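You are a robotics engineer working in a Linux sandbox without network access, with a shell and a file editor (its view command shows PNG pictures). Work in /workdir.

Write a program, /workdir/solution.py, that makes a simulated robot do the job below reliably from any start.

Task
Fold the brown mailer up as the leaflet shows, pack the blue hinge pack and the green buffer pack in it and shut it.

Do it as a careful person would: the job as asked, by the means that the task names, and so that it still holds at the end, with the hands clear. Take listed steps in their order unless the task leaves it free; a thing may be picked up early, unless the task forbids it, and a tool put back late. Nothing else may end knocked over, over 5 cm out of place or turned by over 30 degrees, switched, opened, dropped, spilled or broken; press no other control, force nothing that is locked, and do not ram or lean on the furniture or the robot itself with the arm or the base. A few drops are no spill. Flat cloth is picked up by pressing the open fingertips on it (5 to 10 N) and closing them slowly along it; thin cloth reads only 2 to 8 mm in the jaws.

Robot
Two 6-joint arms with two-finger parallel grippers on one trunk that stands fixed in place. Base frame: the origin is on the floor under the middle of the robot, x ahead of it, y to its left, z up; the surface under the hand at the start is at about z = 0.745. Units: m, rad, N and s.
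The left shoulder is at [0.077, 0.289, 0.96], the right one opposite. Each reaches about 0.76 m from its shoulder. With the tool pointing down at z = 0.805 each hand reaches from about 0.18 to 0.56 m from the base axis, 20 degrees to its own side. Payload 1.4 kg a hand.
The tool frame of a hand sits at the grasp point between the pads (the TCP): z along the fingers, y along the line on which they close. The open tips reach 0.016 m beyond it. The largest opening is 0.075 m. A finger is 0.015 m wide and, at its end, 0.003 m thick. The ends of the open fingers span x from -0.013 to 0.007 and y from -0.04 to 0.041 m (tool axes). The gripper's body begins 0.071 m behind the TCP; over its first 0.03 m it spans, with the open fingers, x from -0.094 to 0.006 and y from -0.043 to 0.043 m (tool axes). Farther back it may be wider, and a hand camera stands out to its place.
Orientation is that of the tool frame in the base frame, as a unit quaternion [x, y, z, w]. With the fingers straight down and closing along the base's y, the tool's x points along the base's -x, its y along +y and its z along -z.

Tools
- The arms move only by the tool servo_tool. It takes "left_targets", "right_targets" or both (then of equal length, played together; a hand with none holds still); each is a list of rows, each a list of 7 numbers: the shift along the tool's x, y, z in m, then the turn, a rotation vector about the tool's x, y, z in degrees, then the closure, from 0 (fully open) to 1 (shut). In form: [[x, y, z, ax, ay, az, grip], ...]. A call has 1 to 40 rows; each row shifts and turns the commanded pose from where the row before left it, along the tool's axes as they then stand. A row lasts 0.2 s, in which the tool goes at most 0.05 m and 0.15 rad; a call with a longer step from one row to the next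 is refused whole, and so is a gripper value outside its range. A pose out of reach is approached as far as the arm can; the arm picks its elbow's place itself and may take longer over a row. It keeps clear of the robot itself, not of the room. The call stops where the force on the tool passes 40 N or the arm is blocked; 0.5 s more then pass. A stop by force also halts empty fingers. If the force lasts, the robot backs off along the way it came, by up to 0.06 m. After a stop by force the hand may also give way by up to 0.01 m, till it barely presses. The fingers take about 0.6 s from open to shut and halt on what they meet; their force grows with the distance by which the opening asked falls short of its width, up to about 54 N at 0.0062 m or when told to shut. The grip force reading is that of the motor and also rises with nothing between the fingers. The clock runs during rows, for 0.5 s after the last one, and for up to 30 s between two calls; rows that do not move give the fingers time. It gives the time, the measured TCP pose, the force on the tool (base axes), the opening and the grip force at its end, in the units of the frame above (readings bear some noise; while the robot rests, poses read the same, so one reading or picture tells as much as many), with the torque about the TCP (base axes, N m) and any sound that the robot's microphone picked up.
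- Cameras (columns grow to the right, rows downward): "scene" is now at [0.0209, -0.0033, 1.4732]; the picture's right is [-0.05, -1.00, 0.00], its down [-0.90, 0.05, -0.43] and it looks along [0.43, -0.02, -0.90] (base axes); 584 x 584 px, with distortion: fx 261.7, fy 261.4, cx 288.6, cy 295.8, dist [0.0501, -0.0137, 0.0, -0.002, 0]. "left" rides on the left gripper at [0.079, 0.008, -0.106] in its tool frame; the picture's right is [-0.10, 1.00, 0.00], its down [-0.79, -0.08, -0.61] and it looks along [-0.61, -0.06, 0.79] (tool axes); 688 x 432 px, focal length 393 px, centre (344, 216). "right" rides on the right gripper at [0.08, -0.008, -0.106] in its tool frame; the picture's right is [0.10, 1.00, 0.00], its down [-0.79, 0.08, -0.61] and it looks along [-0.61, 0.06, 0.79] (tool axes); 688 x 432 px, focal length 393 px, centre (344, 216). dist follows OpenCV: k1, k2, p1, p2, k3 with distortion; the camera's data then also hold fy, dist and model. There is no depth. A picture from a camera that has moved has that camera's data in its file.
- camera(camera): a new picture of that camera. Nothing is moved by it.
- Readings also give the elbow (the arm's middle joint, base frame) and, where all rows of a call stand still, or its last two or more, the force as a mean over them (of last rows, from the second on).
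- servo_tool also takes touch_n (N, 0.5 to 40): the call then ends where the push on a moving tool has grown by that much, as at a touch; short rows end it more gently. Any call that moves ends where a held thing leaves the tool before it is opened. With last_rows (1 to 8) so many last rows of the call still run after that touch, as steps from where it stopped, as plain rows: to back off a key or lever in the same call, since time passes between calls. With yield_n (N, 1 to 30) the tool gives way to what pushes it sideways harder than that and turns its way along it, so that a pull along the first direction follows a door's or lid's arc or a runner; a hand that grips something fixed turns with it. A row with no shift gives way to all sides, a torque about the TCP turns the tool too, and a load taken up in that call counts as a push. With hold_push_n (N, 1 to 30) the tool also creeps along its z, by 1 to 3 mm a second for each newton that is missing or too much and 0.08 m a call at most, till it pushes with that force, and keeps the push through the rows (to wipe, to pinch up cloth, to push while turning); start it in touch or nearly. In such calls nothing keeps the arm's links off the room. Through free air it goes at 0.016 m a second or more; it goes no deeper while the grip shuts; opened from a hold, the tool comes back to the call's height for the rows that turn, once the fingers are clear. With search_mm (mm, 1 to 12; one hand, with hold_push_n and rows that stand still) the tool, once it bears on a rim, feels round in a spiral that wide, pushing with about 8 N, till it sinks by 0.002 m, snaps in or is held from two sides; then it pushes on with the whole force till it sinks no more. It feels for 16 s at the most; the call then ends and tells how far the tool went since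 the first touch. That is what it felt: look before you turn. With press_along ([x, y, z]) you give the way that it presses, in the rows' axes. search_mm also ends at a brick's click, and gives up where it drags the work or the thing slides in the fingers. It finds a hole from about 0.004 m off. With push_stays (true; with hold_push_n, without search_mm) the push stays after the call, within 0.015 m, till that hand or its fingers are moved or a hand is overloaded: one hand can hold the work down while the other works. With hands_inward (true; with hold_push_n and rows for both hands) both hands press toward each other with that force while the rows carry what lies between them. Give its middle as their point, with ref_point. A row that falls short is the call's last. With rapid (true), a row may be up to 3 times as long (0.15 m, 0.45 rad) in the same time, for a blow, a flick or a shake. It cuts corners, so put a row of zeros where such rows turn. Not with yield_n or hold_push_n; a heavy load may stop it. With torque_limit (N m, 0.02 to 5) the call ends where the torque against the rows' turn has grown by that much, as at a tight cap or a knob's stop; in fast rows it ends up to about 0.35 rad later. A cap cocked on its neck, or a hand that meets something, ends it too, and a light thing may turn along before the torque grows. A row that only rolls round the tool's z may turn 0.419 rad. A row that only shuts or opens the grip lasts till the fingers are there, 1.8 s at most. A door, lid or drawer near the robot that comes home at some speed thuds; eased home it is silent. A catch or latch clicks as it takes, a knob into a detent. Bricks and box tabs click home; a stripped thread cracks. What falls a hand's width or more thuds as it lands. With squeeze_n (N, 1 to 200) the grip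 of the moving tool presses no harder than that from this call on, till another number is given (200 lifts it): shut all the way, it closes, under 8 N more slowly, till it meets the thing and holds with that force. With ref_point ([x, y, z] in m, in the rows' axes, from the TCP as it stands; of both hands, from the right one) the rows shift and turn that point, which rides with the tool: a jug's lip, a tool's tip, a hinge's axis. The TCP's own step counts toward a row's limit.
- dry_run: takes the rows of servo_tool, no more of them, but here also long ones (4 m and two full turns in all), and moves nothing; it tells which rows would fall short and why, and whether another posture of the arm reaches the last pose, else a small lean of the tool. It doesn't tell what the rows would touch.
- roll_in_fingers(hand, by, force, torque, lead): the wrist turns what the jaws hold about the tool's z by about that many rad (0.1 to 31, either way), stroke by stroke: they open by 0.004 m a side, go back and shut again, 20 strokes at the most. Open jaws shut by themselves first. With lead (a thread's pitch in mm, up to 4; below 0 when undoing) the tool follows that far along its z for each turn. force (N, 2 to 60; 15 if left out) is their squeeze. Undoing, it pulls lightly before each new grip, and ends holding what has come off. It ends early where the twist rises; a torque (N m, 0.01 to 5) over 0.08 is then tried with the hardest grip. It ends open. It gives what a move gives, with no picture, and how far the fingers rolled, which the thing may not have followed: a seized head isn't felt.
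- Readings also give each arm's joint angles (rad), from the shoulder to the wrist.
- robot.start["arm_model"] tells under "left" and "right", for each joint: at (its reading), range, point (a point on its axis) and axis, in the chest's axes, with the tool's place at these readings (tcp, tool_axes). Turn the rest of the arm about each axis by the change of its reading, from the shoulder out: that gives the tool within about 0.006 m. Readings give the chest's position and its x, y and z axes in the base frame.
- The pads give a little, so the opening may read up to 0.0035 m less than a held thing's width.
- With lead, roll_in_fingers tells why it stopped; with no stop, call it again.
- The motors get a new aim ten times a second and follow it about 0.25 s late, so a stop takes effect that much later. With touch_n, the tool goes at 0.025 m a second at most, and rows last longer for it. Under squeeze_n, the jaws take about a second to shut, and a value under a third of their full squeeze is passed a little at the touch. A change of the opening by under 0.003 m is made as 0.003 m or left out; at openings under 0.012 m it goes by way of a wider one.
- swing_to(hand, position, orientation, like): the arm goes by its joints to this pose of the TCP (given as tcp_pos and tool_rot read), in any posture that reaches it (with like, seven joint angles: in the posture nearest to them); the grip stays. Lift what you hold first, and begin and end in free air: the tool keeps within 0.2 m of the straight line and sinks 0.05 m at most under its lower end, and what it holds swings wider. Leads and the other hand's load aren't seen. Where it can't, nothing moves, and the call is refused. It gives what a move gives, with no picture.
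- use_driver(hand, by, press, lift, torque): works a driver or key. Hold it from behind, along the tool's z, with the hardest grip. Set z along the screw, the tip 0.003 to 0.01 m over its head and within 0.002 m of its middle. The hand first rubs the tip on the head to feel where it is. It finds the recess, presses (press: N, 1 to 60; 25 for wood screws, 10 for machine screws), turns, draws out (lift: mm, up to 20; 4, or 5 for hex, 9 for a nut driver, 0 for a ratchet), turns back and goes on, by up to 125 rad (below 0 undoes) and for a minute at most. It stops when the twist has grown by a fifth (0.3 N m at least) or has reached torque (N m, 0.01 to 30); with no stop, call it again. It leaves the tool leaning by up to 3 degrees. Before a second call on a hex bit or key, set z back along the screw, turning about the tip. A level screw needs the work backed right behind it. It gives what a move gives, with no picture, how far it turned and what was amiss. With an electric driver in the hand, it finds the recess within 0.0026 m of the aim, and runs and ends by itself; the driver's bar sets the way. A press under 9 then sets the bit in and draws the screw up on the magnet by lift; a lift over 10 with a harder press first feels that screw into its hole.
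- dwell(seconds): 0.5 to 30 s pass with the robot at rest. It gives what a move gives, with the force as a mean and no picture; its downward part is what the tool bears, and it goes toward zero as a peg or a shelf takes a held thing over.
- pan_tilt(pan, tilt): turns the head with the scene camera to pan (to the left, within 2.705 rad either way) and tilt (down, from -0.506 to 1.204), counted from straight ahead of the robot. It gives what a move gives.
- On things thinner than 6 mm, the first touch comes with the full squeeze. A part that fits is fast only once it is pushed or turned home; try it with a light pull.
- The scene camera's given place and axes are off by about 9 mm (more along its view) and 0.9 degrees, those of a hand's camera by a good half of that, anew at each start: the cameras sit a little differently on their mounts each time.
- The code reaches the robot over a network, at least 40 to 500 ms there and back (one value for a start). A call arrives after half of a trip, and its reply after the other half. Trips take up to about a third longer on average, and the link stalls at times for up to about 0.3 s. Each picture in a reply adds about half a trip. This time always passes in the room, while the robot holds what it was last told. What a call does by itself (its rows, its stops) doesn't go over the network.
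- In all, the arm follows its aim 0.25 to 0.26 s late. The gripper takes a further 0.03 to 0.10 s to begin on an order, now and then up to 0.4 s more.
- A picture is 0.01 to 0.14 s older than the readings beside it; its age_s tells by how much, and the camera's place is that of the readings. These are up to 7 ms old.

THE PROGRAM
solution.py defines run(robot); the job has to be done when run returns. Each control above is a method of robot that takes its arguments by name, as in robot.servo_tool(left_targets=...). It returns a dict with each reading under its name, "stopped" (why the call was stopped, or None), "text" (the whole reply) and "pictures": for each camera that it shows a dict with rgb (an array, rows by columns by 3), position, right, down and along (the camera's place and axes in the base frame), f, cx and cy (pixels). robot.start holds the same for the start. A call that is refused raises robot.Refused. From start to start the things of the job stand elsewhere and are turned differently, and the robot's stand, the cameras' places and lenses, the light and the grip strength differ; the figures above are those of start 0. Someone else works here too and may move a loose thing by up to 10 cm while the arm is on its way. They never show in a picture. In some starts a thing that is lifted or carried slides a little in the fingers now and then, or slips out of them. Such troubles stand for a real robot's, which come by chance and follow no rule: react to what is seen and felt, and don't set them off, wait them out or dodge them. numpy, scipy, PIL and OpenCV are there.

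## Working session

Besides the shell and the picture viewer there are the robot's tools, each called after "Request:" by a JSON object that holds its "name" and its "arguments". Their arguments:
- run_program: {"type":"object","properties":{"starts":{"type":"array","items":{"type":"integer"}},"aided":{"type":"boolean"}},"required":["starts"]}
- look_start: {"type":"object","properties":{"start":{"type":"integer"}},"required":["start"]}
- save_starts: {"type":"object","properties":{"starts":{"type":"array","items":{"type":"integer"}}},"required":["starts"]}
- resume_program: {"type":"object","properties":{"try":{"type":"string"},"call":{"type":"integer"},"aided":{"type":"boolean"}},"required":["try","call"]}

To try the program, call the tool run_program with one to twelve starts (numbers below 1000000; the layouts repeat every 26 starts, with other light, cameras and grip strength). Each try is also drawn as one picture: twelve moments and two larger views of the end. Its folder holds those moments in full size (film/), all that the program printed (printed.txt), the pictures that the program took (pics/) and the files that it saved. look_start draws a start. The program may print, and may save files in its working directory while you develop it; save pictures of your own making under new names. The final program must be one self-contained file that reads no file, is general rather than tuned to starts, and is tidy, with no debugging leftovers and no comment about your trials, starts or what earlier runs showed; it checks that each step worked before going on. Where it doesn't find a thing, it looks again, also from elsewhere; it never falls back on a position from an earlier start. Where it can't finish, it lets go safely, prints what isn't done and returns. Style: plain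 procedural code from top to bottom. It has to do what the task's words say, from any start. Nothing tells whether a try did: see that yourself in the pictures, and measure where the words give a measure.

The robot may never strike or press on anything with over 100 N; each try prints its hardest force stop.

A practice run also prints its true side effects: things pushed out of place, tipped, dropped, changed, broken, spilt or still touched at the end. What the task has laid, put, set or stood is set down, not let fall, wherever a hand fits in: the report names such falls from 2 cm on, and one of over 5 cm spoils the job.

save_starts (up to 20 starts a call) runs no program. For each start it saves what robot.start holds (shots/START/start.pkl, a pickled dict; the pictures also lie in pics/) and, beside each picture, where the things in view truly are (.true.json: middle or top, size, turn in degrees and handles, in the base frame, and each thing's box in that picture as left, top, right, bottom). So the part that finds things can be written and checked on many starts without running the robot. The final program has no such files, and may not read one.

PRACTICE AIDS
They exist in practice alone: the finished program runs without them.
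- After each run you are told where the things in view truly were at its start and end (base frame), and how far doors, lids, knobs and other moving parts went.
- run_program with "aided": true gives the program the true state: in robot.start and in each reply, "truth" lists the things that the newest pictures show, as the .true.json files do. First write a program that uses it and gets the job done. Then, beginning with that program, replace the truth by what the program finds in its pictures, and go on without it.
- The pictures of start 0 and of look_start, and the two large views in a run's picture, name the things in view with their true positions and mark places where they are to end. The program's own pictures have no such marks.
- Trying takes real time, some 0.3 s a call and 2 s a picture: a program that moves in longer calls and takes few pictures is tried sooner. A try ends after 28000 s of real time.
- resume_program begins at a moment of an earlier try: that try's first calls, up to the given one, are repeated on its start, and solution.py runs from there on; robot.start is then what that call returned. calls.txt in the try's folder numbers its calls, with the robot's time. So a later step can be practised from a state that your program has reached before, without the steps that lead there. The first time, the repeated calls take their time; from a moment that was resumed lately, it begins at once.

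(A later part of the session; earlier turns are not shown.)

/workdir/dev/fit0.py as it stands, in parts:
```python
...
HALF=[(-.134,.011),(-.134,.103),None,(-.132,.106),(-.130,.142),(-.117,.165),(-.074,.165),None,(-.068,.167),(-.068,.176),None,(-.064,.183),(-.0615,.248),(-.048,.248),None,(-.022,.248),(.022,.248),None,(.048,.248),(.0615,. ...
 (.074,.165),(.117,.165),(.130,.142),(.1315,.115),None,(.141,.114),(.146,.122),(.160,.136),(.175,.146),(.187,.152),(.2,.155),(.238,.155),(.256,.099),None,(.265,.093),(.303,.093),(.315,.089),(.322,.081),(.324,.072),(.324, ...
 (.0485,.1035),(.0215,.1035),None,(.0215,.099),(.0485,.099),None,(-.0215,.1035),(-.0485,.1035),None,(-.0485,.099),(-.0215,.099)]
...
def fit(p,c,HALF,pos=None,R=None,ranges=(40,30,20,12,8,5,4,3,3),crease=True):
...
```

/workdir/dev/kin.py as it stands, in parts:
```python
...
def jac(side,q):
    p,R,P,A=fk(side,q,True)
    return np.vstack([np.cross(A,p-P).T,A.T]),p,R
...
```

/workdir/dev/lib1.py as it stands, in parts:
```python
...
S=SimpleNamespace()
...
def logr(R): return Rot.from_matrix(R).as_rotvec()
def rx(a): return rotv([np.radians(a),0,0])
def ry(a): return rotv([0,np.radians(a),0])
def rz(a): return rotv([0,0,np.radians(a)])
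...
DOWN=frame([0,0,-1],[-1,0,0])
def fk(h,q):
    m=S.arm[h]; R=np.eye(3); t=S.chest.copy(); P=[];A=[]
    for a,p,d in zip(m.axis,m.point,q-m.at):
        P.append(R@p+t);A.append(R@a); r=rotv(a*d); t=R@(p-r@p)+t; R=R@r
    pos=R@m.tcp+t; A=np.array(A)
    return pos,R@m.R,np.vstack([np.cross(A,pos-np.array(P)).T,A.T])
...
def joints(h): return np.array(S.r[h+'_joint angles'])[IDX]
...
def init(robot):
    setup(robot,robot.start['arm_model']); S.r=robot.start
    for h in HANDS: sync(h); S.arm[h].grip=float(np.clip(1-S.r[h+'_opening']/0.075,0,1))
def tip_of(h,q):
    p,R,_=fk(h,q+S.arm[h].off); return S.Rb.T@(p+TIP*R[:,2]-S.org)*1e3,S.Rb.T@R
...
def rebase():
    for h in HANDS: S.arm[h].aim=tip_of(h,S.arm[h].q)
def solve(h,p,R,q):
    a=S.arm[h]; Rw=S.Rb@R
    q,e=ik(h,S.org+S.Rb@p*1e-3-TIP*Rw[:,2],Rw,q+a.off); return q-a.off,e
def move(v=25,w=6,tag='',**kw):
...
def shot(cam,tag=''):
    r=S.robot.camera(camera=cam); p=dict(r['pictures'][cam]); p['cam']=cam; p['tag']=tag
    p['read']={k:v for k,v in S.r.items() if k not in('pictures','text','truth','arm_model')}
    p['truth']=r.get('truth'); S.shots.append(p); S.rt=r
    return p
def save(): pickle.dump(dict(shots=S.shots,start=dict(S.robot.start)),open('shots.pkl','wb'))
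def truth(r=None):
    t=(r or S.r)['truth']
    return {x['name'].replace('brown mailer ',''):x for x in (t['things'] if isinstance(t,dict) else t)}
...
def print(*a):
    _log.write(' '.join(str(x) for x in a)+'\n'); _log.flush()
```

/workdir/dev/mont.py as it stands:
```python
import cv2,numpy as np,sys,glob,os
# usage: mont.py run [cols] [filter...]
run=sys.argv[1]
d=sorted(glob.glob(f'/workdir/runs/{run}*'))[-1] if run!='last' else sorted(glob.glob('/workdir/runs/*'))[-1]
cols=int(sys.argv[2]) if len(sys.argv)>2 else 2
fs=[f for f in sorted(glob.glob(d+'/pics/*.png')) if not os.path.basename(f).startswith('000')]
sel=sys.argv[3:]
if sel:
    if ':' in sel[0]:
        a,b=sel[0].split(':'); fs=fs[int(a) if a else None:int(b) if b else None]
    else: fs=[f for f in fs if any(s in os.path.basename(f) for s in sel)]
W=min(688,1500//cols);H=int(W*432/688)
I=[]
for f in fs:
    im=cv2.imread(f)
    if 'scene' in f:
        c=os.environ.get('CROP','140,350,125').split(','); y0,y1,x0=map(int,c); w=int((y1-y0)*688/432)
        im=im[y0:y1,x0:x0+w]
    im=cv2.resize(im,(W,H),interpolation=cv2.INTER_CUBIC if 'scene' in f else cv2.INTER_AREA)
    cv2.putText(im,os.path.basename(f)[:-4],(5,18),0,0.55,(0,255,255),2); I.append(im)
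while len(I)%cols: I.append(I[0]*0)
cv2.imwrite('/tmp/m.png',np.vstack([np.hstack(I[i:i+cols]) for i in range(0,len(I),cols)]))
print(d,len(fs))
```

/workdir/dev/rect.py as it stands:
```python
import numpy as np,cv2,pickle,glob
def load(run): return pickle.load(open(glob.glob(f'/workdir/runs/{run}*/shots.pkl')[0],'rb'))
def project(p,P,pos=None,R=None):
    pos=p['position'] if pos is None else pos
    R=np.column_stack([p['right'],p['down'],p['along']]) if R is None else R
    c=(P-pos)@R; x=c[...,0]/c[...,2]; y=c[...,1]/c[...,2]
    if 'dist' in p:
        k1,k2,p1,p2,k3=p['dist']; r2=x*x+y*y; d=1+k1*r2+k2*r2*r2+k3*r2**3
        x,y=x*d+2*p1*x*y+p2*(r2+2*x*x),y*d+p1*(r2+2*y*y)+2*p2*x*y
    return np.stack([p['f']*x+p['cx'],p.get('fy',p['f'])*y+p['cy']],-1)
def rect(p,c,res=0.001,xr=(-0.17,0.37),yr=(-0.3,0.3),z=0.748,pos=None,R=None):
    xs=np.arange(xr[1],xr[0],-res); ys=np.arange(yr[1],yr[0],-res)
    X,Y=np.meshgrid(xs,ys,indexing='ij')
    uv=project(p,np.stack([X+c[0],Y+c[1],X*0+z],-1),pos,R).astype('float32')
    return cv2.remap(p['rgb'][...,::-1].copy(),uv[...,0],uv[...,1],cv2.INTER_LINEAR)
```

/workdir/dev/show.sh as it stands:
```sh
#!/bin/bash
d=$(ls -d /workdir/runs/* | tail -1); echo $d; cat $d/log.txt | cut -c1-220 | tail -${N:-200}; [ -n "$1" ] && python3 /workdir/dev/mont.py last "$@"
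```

View /tmp/m.png

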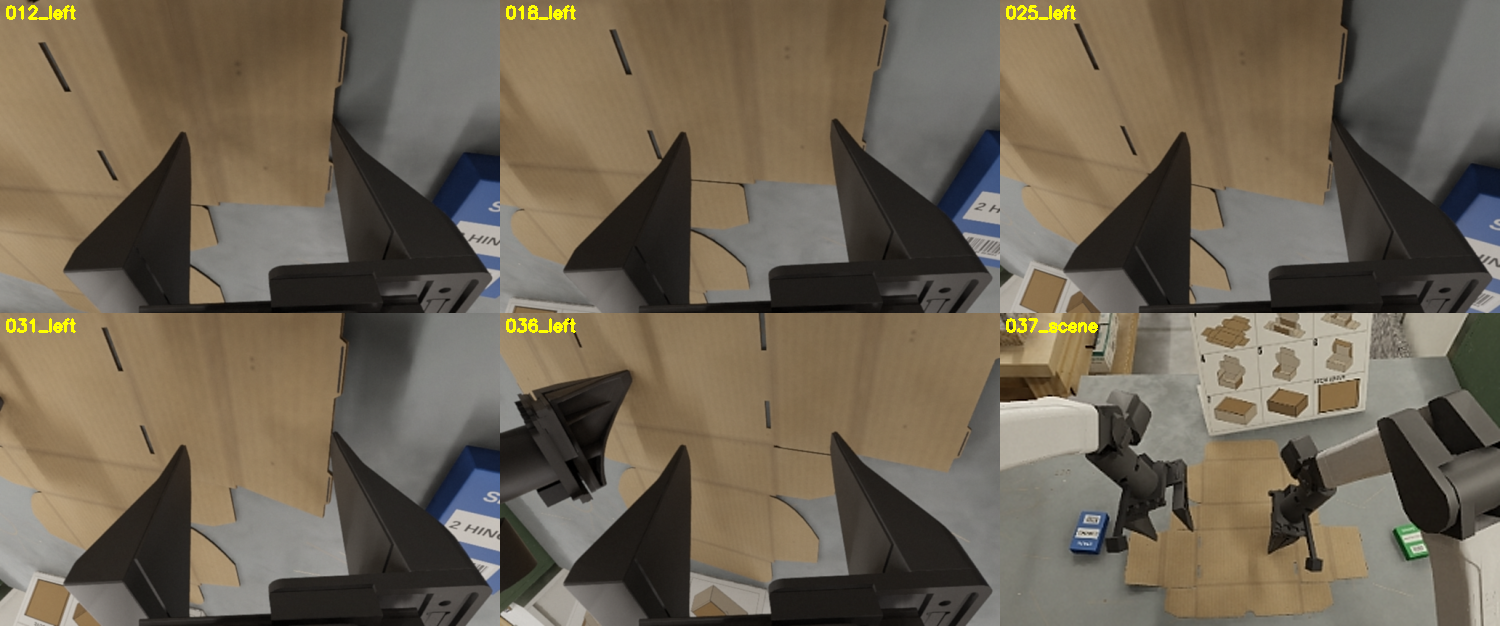

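```bash
cd /workdir; cat > dev/e5.py <<'E'
def run(robot):
    init(robot); S.verbose=False
    S.org=np.array(truth()['brown mailer']['centre']); S.org[2]=0.745; rebase()
    def world(p): return (np.array(p)-S.org)*1e3
    move(left=(world([.28,.42,.90]),DOWN,0),right=(world([.28,-.42,.90]),DOWN,0))
    shot('scene'); rng=np.random.default_rng(1)
    for h,s in (('left',1),('right',-1)):
        a=S.arm[h]; k=0; shot(h,'open')
        move(**{h:[([0,s*150,120],DOWN,1)]*3})
        while k<24:
            p=np.array([rng.uniform(-60,120),s*rng.uniform(-30,200),rng.uniform(40,130)])
            R=ry(rng.uniform(-35,10))@rx(-s*rng.uniform(-5,40))@rz(-s*rng.uniform(-20,100))@DOWN
            q,e=solve(h,p,R,a.q)
            if e>1e-4 or (q<a.lim[:,0]+.1).any() or (q>a.lim[:,1]-.1).any(): continue
            P,Rw,_=fk(h,q); cam=P+Rw@[.079,0,-.106]; wr=P+Rw@[-.044,0,-.17]
            look=Rw@[-.61,0,.79]; hit=(cam+look*(0.745-cam[2])/look[2]-S.org)*1e3
            if cam[0]<.22 or wr[0]<.25 or cam[2]<.85 or look[2]>-.5 or abs(hit[1])>190 or not -90<hit[0]<200: continue
            k+=1; q0=a.q.copy()
            for rep in range(2):
                if rep==0: 
                    move(**{h:(p+(a.aim[0]-p)*0.12,Rot.from_rotvec(0.12*logr(a.aim[1]@R.T)).as_matrix()@R)}); q0=a.q.copy()
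                    move(**{h:(p,R)})
                elif k%3==0:
                    pp,RR=tip_of(h,a.q+np.sign(a.q-q0)*0.04); move(**{h:(pp,RR)}); q0=a.q.copy(); move(**{h:(p,R)})
                else: continue
                sh=shot(h); sh['qcmd']=a.q.copy(); sh['dq']=a.q-q0
                print(h,k,np.round(np.degrees(joints(h)-a.q),2).tolist(),np.sign(a.q-q0))
        move(**{h:[([0,s*200,140],DOWN),(world([.28,s*.42,.90]),DOWN)]})
    save()
E
cat dev/lib1.py dev/e5.py > solution.py
```

```text
(no output)
```

Request:
{"name": "run_program", "arguments": {"starts": [2,7], "aided": true}}

```text
start 2: the program ran to its end; ended at 208 s after 200 calls; force stops 0; side effects: none; picture: runs/011_start2/film.png
truly, at the start (base frame, m): brown mailer middle [0.375, -0.025, 0.746], turned -90.0 degrees; blue hinge pack middle [0.44, 0.312, 0.755], turned 83.0 degrees; brown mailer inside top [0.379, -0.025, 0.748], turned -90.0 degrees; green buffer pack middle [0.389, -0.379, 0.754], turned -79.0 degrees; brown mailer left front ear middle [0.276, 0.11, 0.746], turned to -0.0 degrees (shut 90.0, open 0.0); brown mailer right front ear middle [0.276, -0.16, 0.746], turned to -0.0 degrees (shut 90.0, open 0.0); brown mailer front wall middle [0.275, -0.025, 0.746], turned to 0.0 degrees (shut 90.0, open 0.0); brown mailer left outer wall middle [0.375, 0.117, 0.746], turned to 0.0 degrees (shut 90.0, open 0.0); brown mailer right outer wall middle [0.375, -0.167, 0.746], turned to 0.0 degrees (shut 90.0, open 0.0); brown mailer right wall top middle [0.375, -0.205, 0.746], turned to 0.0 degrees (shut 90.0, open 0.0); brown mailer left wall top middle [0.375, 0.155, 0.746], turned to 0.0 degrees (shut 90.0, open 0.0); brown mailer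 right inner wall middle [0.375, -0.242, 0.746], turned to 0.0 degrees (shut 90.0, open 0.0); brown mailer left inner wall middle [0.375, 0.192, 0.746], turned to 0.0 degrees (shut 90.0, open 0.0); brown mailer right back ear middle [0.474, -0.16, 0.746], turned to 0.0 degrees (shut 90.0, open 0.0); brown mailer left back ear middle [0.474, 0.11, 0.746], turned to 0.0 degrees (shut 90.0, open 0.0); brown mailer back wall middle [0.476, -0.025, 0.746], turned to -0.0 degrees (shut 90.0, open 0.0)
truly, at the end (base frame, m): brown mailer middle [0.375, -0.025, 0.746], turned -90.0 degrees; blue hinge pack middle [0.44, 0.312, 0.755], turned 83.0 degrees; brown mailer inside top [0.379, -0.025, 0.748], turned -90.0 degrees; green buffer pack middle [0.389, -0.379, 0.754], turned -79.0 degrees; brown mailer right inner wall middle [0.375, -0.242, 0.746], turned to 0.0 degrees (shut 90.0, open 0.0); brown mailer right wall top middle [0.375, -0.205, 0.746], turned to 0.0 degrees (shut 90.0, open 0.0); brown mailer left inner wall middle [0.375, 0.192, 0.746], turned to 0.0 degrees (shut 90.0, open 0.0); brown mailer right front ear middle [0.276, -0.16, 0.746], turned to -0.0 degrees (shut 90.0, open 0.0); brown mailer right outer wall middle [0.375, -0.167, 0.746], turned to 0.0 degrees (shut 90.0, open 0.0); brown mailer left wall top middle [0.375, 0.155, 0.746], turned to 0.0 degrees (shut 90.0, open 0.0); brown mailer left front ear middle [0.276, 0.11, 0.746], turned to -0.0 degrees (shut 90.0, open 0.0); brown mailer left outer wall middle [0.375, 0.117, 0.746], turned to 0.0 degrees (shut 90.0, open 0.0); brown mailer right back ear middle [0.474, -0.16, 0.746], turned to 0.0 degrees (shut 90.0, open 0.0); brown mailer left back ear middle [0.474, 0.11, 0.746],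 turned to 0.0 degrees (shut 90.0, open 0.0); brown mailer front wall middle [0.275, -0.025, 0.746], turned to 0.0 degrees (shut 90.0, open 0.0); brown mailer right lid wing middle [0.576, -0.148, 0.746], turned to 0.0 degrees (shut 90.0, open 0.0)
truly, parts that move: brown mailer left front ear turns from 90 (shut) to 0 (open) degrees: -0 at the start, -0 to -0 on the way, -0 at the end; brown mailer right front ear turns from 90 (shut) to 0 (open) degrees: -0 at the start, -0 to -0 on the way, -0 at the end; brown mailer front wall turns from 90 (shut) to 0 (open) degrees: 0 at the start, 0 to 0 on the way, 0 at the end; brown mailer left outer wall turns from 90 (shut) to 0 (open) degrees: 0 at the start, 0 to 0 on the way, 0 at the end; brown mailer right outer wall turns from 90 (shut) to 0 (open) degrees: 0 at the start, 0 to 0 on the way, 0 at the end; brown mailer right wall top turns from 90 (shut) to 0 (open) degrees: 0 at the start, 0 to 0 on the way, 0 at the end; brown mailer left wall top turns from 90 (shut) to 0 (open) degrees: 0 at the start, 0 to 0 on the way, 0 at the end; brown mailer right inner wall turns from 90 (shut) to 0 (open) degrees: 0 at the start, 0 to 0 on the way, 0 at the end

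start 7: the program ran to its end; ended at 227 s after 200 calls; force stops 0; side effects: none; picture: runs/011_start7/film.png
truly, at the start (base frame, m): brown mailer middle [0.425, 0.025, 0.746], turned -90.0 degrees; blue hinge pack middle [0.427, 0.366, 0.755], turned -179.0 degrees; brown mailer inside top [0.429, 0.025, 0.748], turned -90.0 degrees; green buffer pack middle [0.433, -0.329, 0.754], turned -121.0 degrees; brown mailer left front ear middle [0.326, 0.16, 0.746], turned to -0.0 degrees (shut 90.0, open 0.0); brown mailer front wall middle [0.325, 0.025, 0.746], turned to 0.0 degrees (shut 90.0, open 0.0); brown mailer left outer wall middle [0.425, 0.167, 0.746], turned to 0.0 degrees (shut 90.0, open 0.0); brown mailer left wall top middle [0.425, 0.205, 0.746], turned to 0.0 degrees (shut 90.0, open 0.0); brown mailer right front ear middle [0.326, -0.11, 0.746], turned to -0.0 degrees (shut 90.0, open 0.0); brown mailer left inner wall middle [0.425, 0.242, 0.746], turned to 0.0 degrees (shut 90.0, open 0.0); brown mailer right wall top middle [0.425, -0.155, 0.746], turned to 0.0 degrees (shut 90.0, open 0.0); brown mailer right outer wall middle [0.425, -0.117, 0.746], turned to 0.0 degrees (shut 90.0, open 0.0); brown mailer right inner wall middle [0.425, -0.192, 0.746], turned to 0.0 degrees (shut 90.0, open 0.0); brown mailer left back ear middle [0.524, 0.16, 0.746], turned to 0.0 degrees (shut 90.0, open 0.0); brown mailer back wall middle [0.526, 0.025, 0.746], turned to -0.0 degrees (shut 90.0, open 0.0); brown mailer right back ear middle [0.524, -0.11, 0.746], turned to 0.0 degrees (shut 90.0, open 0.0)
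truly, at the end (base frame, m): brown mailer middle [0.425, 0.025, 0.746], turned -90.0 degrees; blue hinge pack middle [0.427, 0.366, 0.755], turned -179.0 degrees; brown mailer inside top [0.429, 0.025, 0.748], turned -90.0 degrees; green buffer pack middle [0.433, -0.329, 0.754], turned -121.0 degrees; brown mailer left inner wall middle [0.425, 0.242, 0.746], turned to 0.0 degrees (shut 90.0, open 0.0); brown mailer left wall top middle [0.425, 0.205, 0.746], turned to 0.0 degrees (shut 90.0, open 0.0); brown mailer left front ear middle [0.326, 0.16, 0.746], turned to -0.0 degrees (shut 90.0, open 0.0); brown mailer right inner wall middle [0.425, -0.192, 0.746], turned to 0.0 degrees (shut 90.0, open 0.0); brown mailer left outer wall middle [0.425, 0.167, 0.746], turned to 0.0 degrees (shut 90.0, open 0.0); brown mailer right wall top middle [0.425, -0.155, 0.746], turned to 0.0 degrees (shut 90.0, open 0.0); brown mailer right front ear middle [0.326, -0.11, 0.746], turned to -0.0 degrees (shut 90.0, open 0.0); brown mailer right outer wall middle [0.425, -0.117, 0.746], turned to 0.0 degrees (shut 90.0, open 0.0); brown mailer left back ear middle [0.524, 0.16, 0.746], turned to 0.0 degrees (shut 90.0, open 0.0); brown mailer right back ear middle [0.524, -0.11, 0.746], turned to 0.0 degrees (shut 90.0, open 0.0); brown mailer front wall middle [0.325, 0.025, 0.746], turned to 0.0 degrees (shut 90.0, open 0.0)
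truly, parts that move: brown mailer left front ear turns from 90 (shut) to 0 (open) degrees: -0 at the start, -0 to -0 on the way, -0 at the end; brown mailer front wall turns from 90 (shut) to 0 (open) degrees: 0 at the start, 0 to 0 on the way, 0 at the end; brown mailer left outer wall turns from 90 (shut) to 0 (open) degrees: 0 at the start, 0 to 0 on the way, 0 at the end; brown mailer left wall top turns from 90 (shut) to 0 (open) degrees: 0 at the start, 0 to 0 on the way, 0 at the end; brown mailer right front ear turns from 90 (shut) to 0 (open) degrees: -0 at the start, -0 to -0 on the way, -0 at the end; brown mailer left inner wall turns from 90 (shut) to 0 (open) degrees: 0 at the start, 0 to 0 on the way, 0 at the end; brown mailer right wall top turns from 90 (shut) to 0 (open) degrees: 0 at the start, 0 to 0 on the way, 0 at the end; brown mailer right outer wall turns from 90 (shut) to 0 (open) degrees: 0 at the start, 0 to 0 on the way, 0 at the end
```

```bash
cd /workdir; N=66 dev/show.sh | cut -c1-110 | head -36
```

```text
/workdir/runs/011_start7
left 1 [0.14, -0.71, 0.71, -0.5, 0.43, 0.44] [-1.  1. -1.  1. -1. -1.]
left 2 [-0.23, 0.5, -0.05, 0.14, -0.35, -0.41] [ 1. -1.  1. -1.  1.  1.]
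left 3 [-0.21, 0.77, -0.44, 0.53, 0.43, 0.39] [ 1. -1.  1. -1. -1. -1.]
left 3 [0.31, -0.54, 0.42, -0.21, -0.26, -0.53] [-1.  1. -1.  1.  1.  1.]
left 4 [0.04, -0.86, 0.8, -0.52, -0.5, -0.05] [-1.  1. -1.  1.  1. -1.]
left 5 [-0.21, -0.19, 0.63, -0.11, 0.4, -0.26] [ 1. -1. -1.  1. -1.  1.]
left 6 [0.12, 0.83, -0.43, -0.13, -0.5, 0.38] [-1. -1.  1.  1.  1. -1.]
left 6 [0.06, -0.66, 0.49, 0.27, 0.47, -0.02] [ 1.  1. -1. -1. -1.  1.]
left 7 [-0.29, -0.28, -0.6, 0.61, 0.19, -0.55] [ 1.  1.  1. -1. -1.  1.]
left 8 [0.29, -0.53, 0.29, -0.09, -0.08, 0.45] [-1.  1. -1.  1.  1. -1.]
left 9 [0.1, 0.73, -0.47, 0.64, 0.47, -0.17] [-1. -1.  1. -1. -1.  1.]
left 9 [-0.3, -0.64, 0.5, -0.22, -0.1, 0.23] [ 1.  1. -1.  1.  1. -1.]
left 10 [-0.28, -0.89, 0.71, 0.23, -0.37, 0.36] [ 1.  1. -1. -1.  1. -1.]
left 11 [-0.28, 0.99, -0.7, 0.23, 0.14, -0.38] [ 1. -1.  1.  1. -1.  1.]
left 12 [0.28, -0.82, 0.61, -0.56, 0.31, 0.44] [-1.  1. -1.  1. -1. -1.]
left 12 [-0.12, 1.07, -0.48, 0.35, 0.02, -0.14] [ 1. -1.  1. -1.  1.  1.]
left 13 [-0.18, -0.34, -0.21, -0.15, -0.11, -0.18] [1. 1. 1. 1. 1. 1.]
left 14 [0.34, 0.56, 0.31, -0.61, 0.47, 0.57] [-1.  1. -1.  1. -1. -1.]
left 15 [-0.1, 1.08, -0.67, 0.43, 0.02, 0.45] [ 1. -1.  1. -1.  1. -1.]
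left 15 [0.3, -0.7, 0.31, -0.2, 0.42, -0.07] [-1.  1. -1.  1. -1.  1.]
left 16 [0.29, 0.87, -0.58, 0.72, -0.18, 0.64] [-1. -1.  1. -1.  1. -1.]
left 17 [0.18, -0.6, -0.4, 0.28, 0.33, -0.5] [-1.  1.  1. -1. -1.  1.]
left 18 [0.33, 0.62, 0.64, -0.44, 0.42, 0.47] [-1. -1. -1.  1. -1. -1.]
left 18 [-0.31, -0.87, -0.05, 0.02, -0.27, -0.1] [ 1.  1.  1. -1.  1.  1.]
left 19 [-0.1, -0.29, 0.02, 0.21, -0.24, 0.72] [ 1.  1. -1.  1.  1. -1.]
left 20 [0.14, 0.47, -0.71, 0.7, 0.64, -0.25] [-1. -1.  1. -1. -1.  1.]
left 21 [-0.37, 0.99, -0.47, 0.14, 0.27, 0.57] [ 1. -1.  1. -1. -1. -1.]
left 21 [0.26, -0.5, 0.33, -0.26, -0.36, -0.35] [-1.  1. -1.  1.  1.  1.]
left 22 [0.11, -0.4, 0.32, -0.29, 0.28, -0.16] [-1.  1. -1.  1. -1.  1.]
left 23 [0.17, -0.18, -0.01, 0.1, 0.51, -0.31] [-1. -1. -1. -1. -1.  1.]
left 24 [0.17, 0.84, -0.23, 0.11, -0.38, 0.4] [-1. -1.  1. -1.  1. -1.]
left 24 [-0.12, -0.59, 0.45, -0.41, 0.42, -0.06] [ 1.  1. -1.  1. -1.  1.]
right 1 [-0.05, -0.43, -0.71, 0.6, 0.34, -0.42] [ 1.  1.  1. -1. -1.  1.]
right 2 [-0.04, 1.07, -0.93, 0.4, 0.49, 0.4] [ 1. -1.  1. -1. -1. -1.]
right 3 [0.15, 0.82, -0.48, 0.43, -0.23, 0.37] [-1. -1.  1. -1.  1. -1.]
```

```bash
cd /workdir/dev; cat > cal1.py <<'E'
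from fit0 import *
import kin,os
from scipy.optimize import least_squares
np.set_printoptions(precision=2,suppress=True,linewidth=200)
def data(run,c):
    f=f'/tmp/cal_{run}.pkl'
    if os.path.exists(f): return pickle.load(open(f,'rb'))
    D=load(run); out={'left':[],'right':[]}
    for p in D['shots']:
        if 'dq' not in p: continue
        h=p['cam']; pos,R,n,e=fit(p,c,HALF)
        q=np.array(p['read'][h+'_joint angles'])[kin.IDX]
        out[h].append(dict(q=q,cp=p['position'],cR=Rot.from_matrix(np.column_stack([p['right'],p['down'],p['along']])).as_matrix(),pos=pos,R=R,n=n,e=e,info=fit.info,dq=p['dq'],qcmd=p['qcmd']))
    pickle.dump(out,open(f,'wb')); return out
def grav(h,q):
    p,R,P,A=kin.fk(h,q,True)
    ms=[(1,(P[1]+P[2])/2,1.2),(2,(P[2]+P[3])/2,1.0),(3,(P[3]+P[4])/2,.45),(4,(P[4]+P[5])/2,.4),(5,p+R@[-.04,0,-.09],.65)]
    return np.array([sum(A[j]@np.cross(c-P[j],[0,0,-9.81*m]) for k,c,m in ms if k>=j) for j in range(6)])
if __name__=='__main__':
  for run,c in (('011_start2',[.375,-.025]),('011_start7',[.425,.025])):
    for h,S in data(run,c).items():
        for s in S: s['g']=grav(h,s['q']); s['lag']=s['q']-s['qcmd']
        for name,feat in (('off',lambda s:np.zeros((6,0))),('dir',lambda s:np.diag(np.sign(s['dq']))),('dir+g',lambda s:np.c_[np.diag(np.sign(s['dq'])),np.diag(s['g'])[:,1:]/3]),('dir+sg',lambda s:np.c_[np.diag(np.sign(s['dq'])),np.diag(np.tanh(s['g']/.1))[:,1:]]),('dir+g+sg',lambda s:np.c_[np.diag(np.sign(s['dq'])),np.diag(s['g'])[:,1:]/3,np.diag(np.tanh(s['g']/.1))[:,3:]])):
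            F=[feat(s) for s in S]; FK=[kin.jac(h,s['q']) for s in S]
            def res(x,out=False):
                r=[];E=[]
                for s,f,(J,p0,R0) in zip(S,F,FK):
                    p1,R1=kin.fk(h,s['q']+x[:6]+f@x[12:])
                    cp=p1+R1@(R0.T@(s['cp']-p0)+x[6:9]); cR=R1@Rot.from_rotvec(x[9:12]).as_matrix()@R0.T@s['cR']
                    e=np.r_[s['pos']-cp,Rot.from_matrix(s['R']@cR.T).as_rotvec()]
                    t=e[:3]+np.cross(e[3:],p1-cp); E.append(np.r_[t*1e3,np.degrees(e[3:])]); r.append(np.r_[t/0.001,e[3:]/0.005])
                if out: return np.array(E)
                return np.r_[np.concatenate(r),x[:6]/0.04,x[6:9]/0.004,x[9:12]/0.008,x[12:]/0.03]
            x=least_squares(res,np.zeros(12+F[0].shape[1]),loss='soft_l1',max_nfev=8).x; E=res(x,True)
            print(run,h,name,'med',np.median(np.abs(E),0)*1.48,'| off',np.degrees(x[:6]),x[6:9]*1e3,np.degrees(x[9:12]),'\n        ',np.degrees(x[12:]))
E
time python3 cal1.py
```

```text
011_start2 left off med [1.68 1.54 1.42 0.3  0.52 3.47] | off [-0.49  0.03  0.17  0.09  0.05  0.51] [ 2.52 -7.51 -3.91] [ 0.05 -0.13 -0.45] 
         []
011_start2 left dir med [1.57 0.93 1.36 0.33 0.54 3.58] | off [-0.46  0.03  0.17  0.09  0.05  0.5 ] [ 2.59 -7.36 -4.07] [ 0.05 -0.13 -0.44] 
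         [-0.14 -0.01 -0.04 -0.09 -0.04  0.02]
011_start2 left dir+g med [1.48 1.11 1.73 0.28 0.47 2.68] | off [-0.56 -0.02  0.08 -0.02  0.06  0.77] [ 2.88 -8.36 -3.91] [ 0.03 -0.2  -0.7 ] 
         [-0.16 -0.01 -0.01 -0.08 -0.07  0.04 -0.01  0.16  0.02  0.01  0.  ]
011_start2 left dir+sg med [1.81 0.95 1.27 0.29 0.56 3.59] | off [-0.46 -0.01  0.11  0.04  0.03  0.49] [ 2.36 -7.14 -3.88] [ 0.06 -0.14 -0.43] 
         [-0.14 -0.01 -0.04 -0.08 -0.04  0.02 -0.01  0.11  0.06  0.08  0.  ]
011_start2 left dir+g+sg med [1.36 1.25 1.74 0.3  0.5  2.69] | off [-0.56 -0.02  0.08 -0.02  0.04  0.77] [ 2.99 -8.44 -3.79] [ 0.05 -0.2  -0.69] 
         [-0.16 -0.01 -0.   -0.08 -0.06  0.04 -0.02  0.16  0.02  0.    0.    0.01  0.11  0.  ]
011_start2 right off med [1.39 2.57 1.11 0.56 0.42 0.25] | off [ 0.92 -1.31  2.2  -3.06  1.06  3.58] [-0.49 -8.8   0.95] [-0.39 -0.24 -1.04] 
         []
011_start2 right dir med [1.02 2.64 1.58 0.77 0.53 0.43] | off [ 0.76 -0.41  0.87 -1.61  0.55  1.11] [ 3.22 -3.04  1.64] [ 0.15 -1.05  0.99] 
         [-0.08 -0.02  0.    0.04  0.01 -0.1 ]
011_start2 right dir+g med [4.79 1.75 1.17 0.7  0.92 0.41] | off [ 0.41 -0.45  0.07 -0.97  0.27  0.92] [ 0.14 -3.33  3.43] [ 0.31 -0.95  0.91] 
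         [ 0.01  0.01  0.03 -0.08  0.   -0.11  0.04  0.18 -0.13  0.01  0.  ]
011_start2 right dir+sg med [1.37 2.21 0.89 0.44 0.44 0.22] | off [ 1.07 -0.72  1.19 -3.34  1.21  1.62] [-0.1  -5.02  0.73] [-0.59 -0.08  1.14] 
         [-0.1  -0.02 -0.03  0.04 -0.01 -0.08 -0.68  1.14  0.07 -0.05  0.18]
011_start2 right dir+g+sg med [0.66 2.09 1.63 0.54 0.48 0.18] | off [ 0.92 -1.46  0.73 -2.42  1.02  1.41] [-0.03 -3.95  2.65] [-0.33 -0.3   1.19] 
         [-0.11 -0.01  0.02  0.04 -0.   -0.1  -0.05  0.9  -0.17 -0.04  0.01 -0.2  -0.13  0.26]
011_start7 left off med [2.1  2.99 2.41 0.38 0.31 0.33] | off [-0.14  0.56 -0.16  0.76  0.97 -1.48] [-10.02  -0.64  -0.66] [0.28 0.63 1.33] 
         []
011_start7 left dir med [1.73 2.84 1.74 0.35 0.36 0.37] | off [-0.1   0.61  0.02  0.69  1.01 -1.46] [-10.65  -0.02   0.24] [0.18 0.69 1.33] 
         [-0.3  -0.   -0.02 -0.06 -0.19 -0.12]
011_start7 left dir+g med [1.96 2.95 1.91 1.26 0.31 1.77] | off [ 0.12  0.1   0.01  0.19  0.44 -0.59] [-7.99  0.84 -1.25] [-0.07  0.31  0.58] 
         [-0.24 -0.14 -0.    0.03 -0.11 -0.07  0.23  0.04  0.03  0.   -0.  ]
011_start7 left dir+sg med [1.91 2.7  2.03 0.63 0.22 0.67] | off [ 0.16  0.28  0.    0.33  0.65 -0.98] [-8.61  1.31  0.45] [0.01 0.54 0.96] 
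         [-0.23 -0.05 -0.03 -0.   -0.12 -0.07  0.28  0.    0.31  0.02 -0.01]
011_start7 left dir+g+sg med [1.88 2.85 1.96 1.26 0.26 1.78] | off [ 0.13  0.09 -0.01  0.17  0.44 -0.59] [-7.95  0.89 -0.85] [-0.08  0.31  0.57] 
         [-0.24 -0.13 -0.01  0.03 -0.11 -0.07  0.22  0.01  0.02  0.   -0.    0.16  0.05 -0.  ]
011_start7 right off med [1.52 3.82 1.86 1.43 0.31 0.77] | off [ 0.07  0.17  0.24  0.5   0.67 -0.97] [ 2.71 -1.67 -5.  ] [ 0.26  0.35 -0.94] 
         []
011_start7 right dir med [1.37 2.61 1.75 1.5  0.26 1.  ] | off [ 0.07  0.16  0.21  0.48  0.65 -0.95] [ 2.78 -1.26 -4.9 ] [ 0.25  0.37 -0.92] 
         [-0.21 -0.04  0.01  0.03 -0.11 -0.09]
011_start7 right dir+g med [1.15 2.64 1.57 1.5  0.24 1.01] | off [ 0.06  0.06  0.06  0.41  0.64 -0.95] [ 2.5  -1.37 -4.75] [ 0.25  0.37 -0.92] 
         [-0.2  -0.05 -0.01  0.04 -0.1  -0.08  0.01  0.15  0.09  0.01  0.  ]
011_start7 right dir+sg med [1.28 2.97 1.89 1.37 0.27 1.01] | off [ 0.07  0.05  0.05  0.37  0.64 -0.94] [ 2.82 -1.25 -4.16] [ 0.26  0.36 -0.92] 
         [-0.2  -0.05 -0.    0.04 -0.09 -0.08  0.05  0.05  0.35  0.23  0.01]
011_start7 right dir+g+sg med [1.18 2.96 1.84 1.39 0.27 1.05] | off [ 0.06  0.05  0.02  0.36  0.64 -0.94] [ 2.63 -1.3  -3.84] [ 0.25  0.37 -0.91] 
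         [-0.2  -0.06 -0.01  0.04 -0.09 -0.07 -0.01  0.09  0.08  0.01  0.    0.34  0.23  0.01]
real	0m36.341s
user	0m35.736s
sys	0m0.677s
```

```bash
cd /workdir/dev; cat > cal2.py <<'E'
from cal1 import *
def run_model(h,S,feat):
    F=[feat(s) for s in S]; FK=[kin.fk(h,s['q']) for s in S]; x=np.zeros(12+F[0].shape[1])
    sig=np.r_[[.04]*6,[.004]*3,[.008]*3,[.02]*(len(x)-12)]
    for it in range(8):
        H=np.diag(1/sig**2); b=-x/sig**2; E=[]
        for s,f,(p0,R0) in zip(S,F,FK):
            J,p1,R1=kin.jac(h,s['q']+x[:6]+f@x[12:])
            cp=p1+R1@(R0.T@(s['cp']-p0)+x[6:9]); cR=R1@Rot.from_rotvec(x[9:12]).as_matrix()@R0.T@s['cR']
            e=np.r_[s['pos']-cp,Rot.from_matrix(s['R']@cR.T).as_rotvec()]
            sk=lambda v:np.array([[0,-v[2],v[1]],[v[2],0,-v[0]],[-v[1],v[0],0]])
            T=np.eye(6); T[:3,3:]=-sk(cp-p1); Jc=T@J
            A=np.c_[Jc,np.r_[R1,np.zeros((3,3))],np.r_[np.zeros((3,3)),R1],Jc@f]
            C=np.linalg.inv(s['info']+np.eye(6))*9+Jc@Jc.T*0.001**2+np.diag([2e-4**2]*3+[5e-4**2]*3)
            W=np.linalg.inv(C); W=W/(1+(e@W@e)/ (12 if it>1 else 1e9))
            H+=A.T@W@A; b+=A.T@W@e
            E.append(np.r_[(e[:3]+np.cross(e[3:],p1-cp))*1e3,np.degrees(e[3:]),np.degrees(np.linalg.solve(Jc.T@np.linalg.inv(C)@Jc,Jc.T@np.linalg.inv(C)@e))])
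        x+=np.linalg.solve(H,b)
    return x,np.array(E)
if __name__=='__main__':
  for run,c in (('011_start2',[.375,-.025]),('011_start7',[.425,.025])):
    for h,S in data(run,c).items():
        for s in S: s['g']=grav(h,s['q']); s['lag']=s['q']-s['qcmd']
        for name,feat in (('off',lambda s:np.zeros((6,0))),('dir',lambda s:np.diag(np.sign(s['dq']))),('lag',lambda s:np.diag(s['lag']/np.radians(.5))),('dir+g',lambda s:np.c_[np.diag(np.sign(s['dq'])),np.diag(s['g'])[:,1:]/3]),('dir+q',lambda s:np.c_[np.diag(np.sign(s['dq'])),np.diag(s['q']-S[0]['q'])]),('dir+sg',lambda s:np.c_[np.diag(np.sign(s['dq'])),np.diag(np.tanh(s['g']/.1))[:,1:]])):
            x,E=run_model(h,S,feat)
            print(run[4:],h,'%-7s'%name,'med',np.median(np.abs(E[:,:6]),0)*1.48,'| off',np.degrees(x[:6]),x[6:9]*1e3,np.degrees(x[9:12]),np.degrees(x[12:]))
E
time python3 cal2.py
```

```text
start2 left off     med [0.89 1.26 1.52 0.36 0.29 0.25] | off [-0.07 -0.13  0.69 -0.57  0.83  3.72] [ 3.74 -3.7  -4.57] [ 0.41 -0.57 -0.01] []
start2 left dir     med [1.07 0.84 1.53 0.28 0.3  0.18] | off [-0.07 -0.08  0.64 -0.58  0.85  3.72] [ 4.07 -3.75 -4.73] [ 0.43 -0.56 -0.02] [-0.16 -0.05 -0.04 -0.07 -0.07 -0.05]
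start2 left lag     med [0.96 0.7  1.37 0.27 0.32 0.15] | off [-0.07 -0.06  0.64 -0.6   0.84  3.73] [ 4.14 -3.66 -4.92] [ 0.42 -0.55 -0.03] [0.29 0.05 0.05 0.08 0.09 0.12]
start2 left dir+g   med [1.21 0.79 1.22 0.29 0.2  0.17] | off [-0.07 -0.13 -0.81 -0.67  0.82  3.71] [ 4.05 -3.63 -3.76] [ 0.4  -0.54 -0.02] [-0.16 -0.05 -0.01 -0.05 -0.07 -0.05 -0.04  0.9   1.51  0.03 -0.07]
start2 left dir+q   med [1.16 0.62 1.33 0.29 0.26 0.16] | off [-0.05 -0.29  0.79 -0.73  0.85  3.72] [ 4.17 -3.85 -4.1 ] [ 0.42 -0.58 -0.02] [-0.16 -0.04 -0.02 -0.05 -0.07 -0.05 -0.13 -0.54 -0.66 -0.85 -0.04 -0.02]
start2 left dir+sg  med [1.02 0.69 1.56 0.23 0.32 0.15] | off [-0.07 -0.12  0.5  -0.82  0.83  3.72] [ 4.13 -3.74 -4.31] [ 0.42 -0.55 -0.03] [-0.16 -0.05 -0.05 -0.06 -0.07 -0.06 -0.03  0.13  0.34  0.03 -0.44]
start2 right off     med [1.19 3.03 1.31 0.39 0.39 0.24] | off [ 0.72 -1.48  2.08 -2.75  0.88  2.07] [ 0.28 -5.7   2.59] [-0.39 -0.28  0.25] []
start2 right dir     med [1.19 2.58 1.13 0.42 0.41 0.24] | off [ 0.76 -1.27  1.89 -2.75  0.84  2.08] [ 1.09 -5.87  2.09] [-0.36 -0.3   0.25] [-0.14 -0.03 -0.04 -0.03 -0.03 -0.04]
start2 right lag     med [1.13 2.48 1.37 0.4  0.39 0.25] | off [ 0.78 -1.31  1.9  -2.75  0.85  2.06] [ 0.93 -5.85  2.17] [-0.37 -0.3   0.25] [0.34 0.05 0.08 0.08 0.02 0.07]
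start2 right dir+g   med [0.84 2.75 1.01 0.38 0.4  0.24] | off [ 0.66 -2.3   1.04 -2.62  0.74  2.01] [ 0.69 -5.57  3.59] [-0.3  -0.26  0.24] [-0.14 -0.03 -0.01 -0.04 -0.04 -0.04  0.25  0.63  0.21  0.68  0.04]
start2 right dir+q   med [0.94 2.12 1.   0.38 0.26 0.3 ] | off [ 0.61 -1.92  2.22 -2.67  0.69  1.96] [ 0.02 -5.27  3.8 ] [-0.22 -0.04  0.25] [-0.15 -0.02  0.02 -0.03 -0.05 -0.04  0.8  -0.51 -1.46 -1.33 -0.08 -0.06]
start2 right dir+sg  med [1.17 2.54 1.15 0.41 0.4  0.24] | off [ 0.74 -1.02  1.52 -2.69  0.82  2.07] [ 1.08 -5.82  2.1 ] [-0.35 -0.3   0.25] [-0.13 -0.03 -0.04 -0.03 -0.03 -0.04 -0.26  0.38 -0.08  0.02  0.13]
start7 left off     med [1.62 3.78 1.18 0.33 0.31 0.23] | off [ 0.13  1.53 -2.    2.55  1.1  -2.45] [-6.52 -1.79  2.43] [ 0.12 -0.18  0.11] []
start7 left dir     med [1.06 2.63 1.03 0.33 0.37 0.17] | off [ 0.04  1.52 -2.05  2.55  1.11 -2.48] [-6.21 -2.3   2.53] [ 0.18 -0.08  0.13] [-0.18 -0.04 -0.01 -0.06 -0.14 -0.09]
start7 left lag     med [1.07 2.49 0.91 0.3  0.35 0.18] | off [ 0.05  1.51 -2.09  2.58  1.05 -2.49] [-6.08 -2.26  2.68] [ 0.15 -0.08  0.13] [0.43 0.04 0.04 0.14 0.19 0.18]
start7 left dir+g   med [1.09 2.55 0.8  0.25 0.16 0.17] | off [ 0.03  1.87 -1.84  2.36  1.12 -2.47] [-5.95 -2.32  3.63] [ 0.14 -0.08  0.13] [-0.19 -0.03 -0.01 -0.04 -0.15 -0.09 -0.15 -0.19  2.46 -0.71 -0.12]
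start7 left dir+q   med [1.07 0.85 0.93 0.25 0.29 0.3 ] | off [ 0.39  1.63 -2.3   2.38  1.07 -2.44] [-6.01 -2.26  1.8 ] [ 0.09 -0.26  0.13] [-0.15 -0.03 -0.02 -0.04 -0.07 -0.13 -1.21 -0.4   0.19 -0.45  0.02  0.03]
start7 left dir+sg  med [0.92 2.53 0.92 0.3  0.31 0.16] | off [ 0.03  1.14 -1.68  2.2   1.12 -2.47] [-6.05 -2.32  3.32] [ 0.17 -0.05  0.13] [-0.19 -0.04 -0.01 -0.03 -0.15 -0.1   0.28 -0.42  0.53 -0.02 -0.73]
start7 right off     med [1.51 2.49 1.58 0.37 0.18 0.32] | off [-0.01  0.7  -1.76  3.3   1.58 -2.65] [ 3.9   1.98 -0.09] [-0.26 -0.41 -0.21] []
start7 right dir     med [1.41 1.57 1.34 0.34 0.2  0.16] | off [-0.    1.03 -2.07  3.27  1.56 -2.65] [ 4.62  2.15 -1.37] [-0.25 -0.45 -0.22] [-0.16 -0.    0.11  0.   -0.01 -0.03]
start7 right lag     med [1.67 1.99 1.45 0.34 0.14 0.18] | off [ 0.04  0.87 -1.94  3.28  1.53 -2.66] [ 4.5   1.95 -0.7 ] [-0.22 -0.43 -0.21] [ 0.43  0.02 -0.02  0.11  0.04  0.05]
start7 right dir+g   med [0.67 1.53 1.37 0.29 0.21 0.18] | off [ 0.02  1.05 -2.97  2.93  1.38 -2.62] [ 4.5   1.63 -0.3 ] [-0.01 -0.47 -0.21] [-0.17 -0.01  0.07  0.   -0.03 -0.03 -0.06  0.56  3.32 -0.82 -0.15]
start7 right dir+q   med [1.11 0.84 1.3  0.39 0.18 0.16] | off [ 0.09  1.33 -2.37  3.13  1.44 -2.44] [ 4.93  1.63 -2.71] [-0.09 -0.64 -0.18] [-0.12  0.    0.1   0.03 -0.02 -0.08 -1.   -0.26  0.12 -0.62  0.2   0.18]
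start7 right dir+sg  med [1.34 1.6  1.4  0.36 0.16 0.15] | off [-0.01  0.72 -1.6   2.05  1.54 -2.65] [ 4.45  2.18 -0.99] [-0.26 -0.37 -0.22] [-0.16 -0.    0.1  -0.   -0.01 -0.06  0.18 -0.4   1.25  0.07 -1.03]
real	0m4.553s
user	0m4.603s
sys	0m0.108s
```

```bash
cd /workdir/dev; cat > cal3.py <<'E'
from cal2 import *
np.set_printoptions(precision=3)
for h,S in data('011_start2',0).items():
    x,E=run_model(h,S,lambda s:np.c_[np.diag(np.sign(s['dq']))[:,:1],np.diag(s['q']-[0.7,0.9,1.5,0.8,1.5,0.3])])
    print(h,np.degrees(x[:6]).round(2).tolist(),np.degrees(x[13:]).round(2).tolist(),x[6:9],np.degrees(x[9:13]),np.median(np.abs(E[:,:6]),0)*1.48,np.mean([s['q'] for s in S],0))
    for run in ('011_start2','011_start7'):
        S=data(run,0)[h]; lag=np.degrees([s['q']-s['qcmd'] for s in S]); dq=np.degrees([s['dq'] for s in S])
        print('  lag+',[round(np.median(lag[dq[:,j]>1,j]),2) for j in range(6)],'lag-',[round(np.median(lag[dq[:,j]<-1,j]),2) for j in range(6)])
E
python3 cal3.py | sed 's/np.float64//g'
```

```text
left [-0.1, -0.32, 0.73, -0.54, 0.84, 3.7] [-0.16, -0.53, -0.61, -0.84, -0.1, -0.03] [ 0.004 -0.004 -0.004] [ 0.416 -0.611 -0.02  -0.147] [1.208 0.851 1.326 0.323 0.202 0.166] [ 0.606  0.533  1.725  0.662  1.452 -0.305]
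  lag+ [(-0.24), (-0.69), (-0.35), (-0.39), (-0.33), (-0.23)] lag- [(0.35), (0.81), (0.51), (0.39), (0.47), (0.34)]
  lag+ [(-0.22), (-0.68), (-0.48), (-0.29), (-0.26), (-0.26)] lag- [(0.29), (0.99), (0.49), (0.35), (0.42), (0.44)]
right [0.8, -2.13, 2.9, -3.06, 0.67, 1.95] [0.76, -0.48, -1.38, -1.31, -0.11, -0.1] [ 0.    -0.005  0.004] [-0.202 -0.081  0.245 -0.137] [0.808 2.048 0.906 0.409 0.285 0.274] [ 0.451  0.497  1.818  0.634  1.388 -0.073]
  lag+ [(-0.2), (-0.64), (-0.2), (-0.34), (-0.42), (-0.24)] lag- [(0.14), (0.73), (0.58), (0.24), (0.32), (0.4)]
  lag+ [(-0.2), (-0.65), (-0.48), (-0.45), (-0.36), (-0.22)] lag- [(0.13), (0.95), (0.43), (0.3), (0.29), (0.54)]
```

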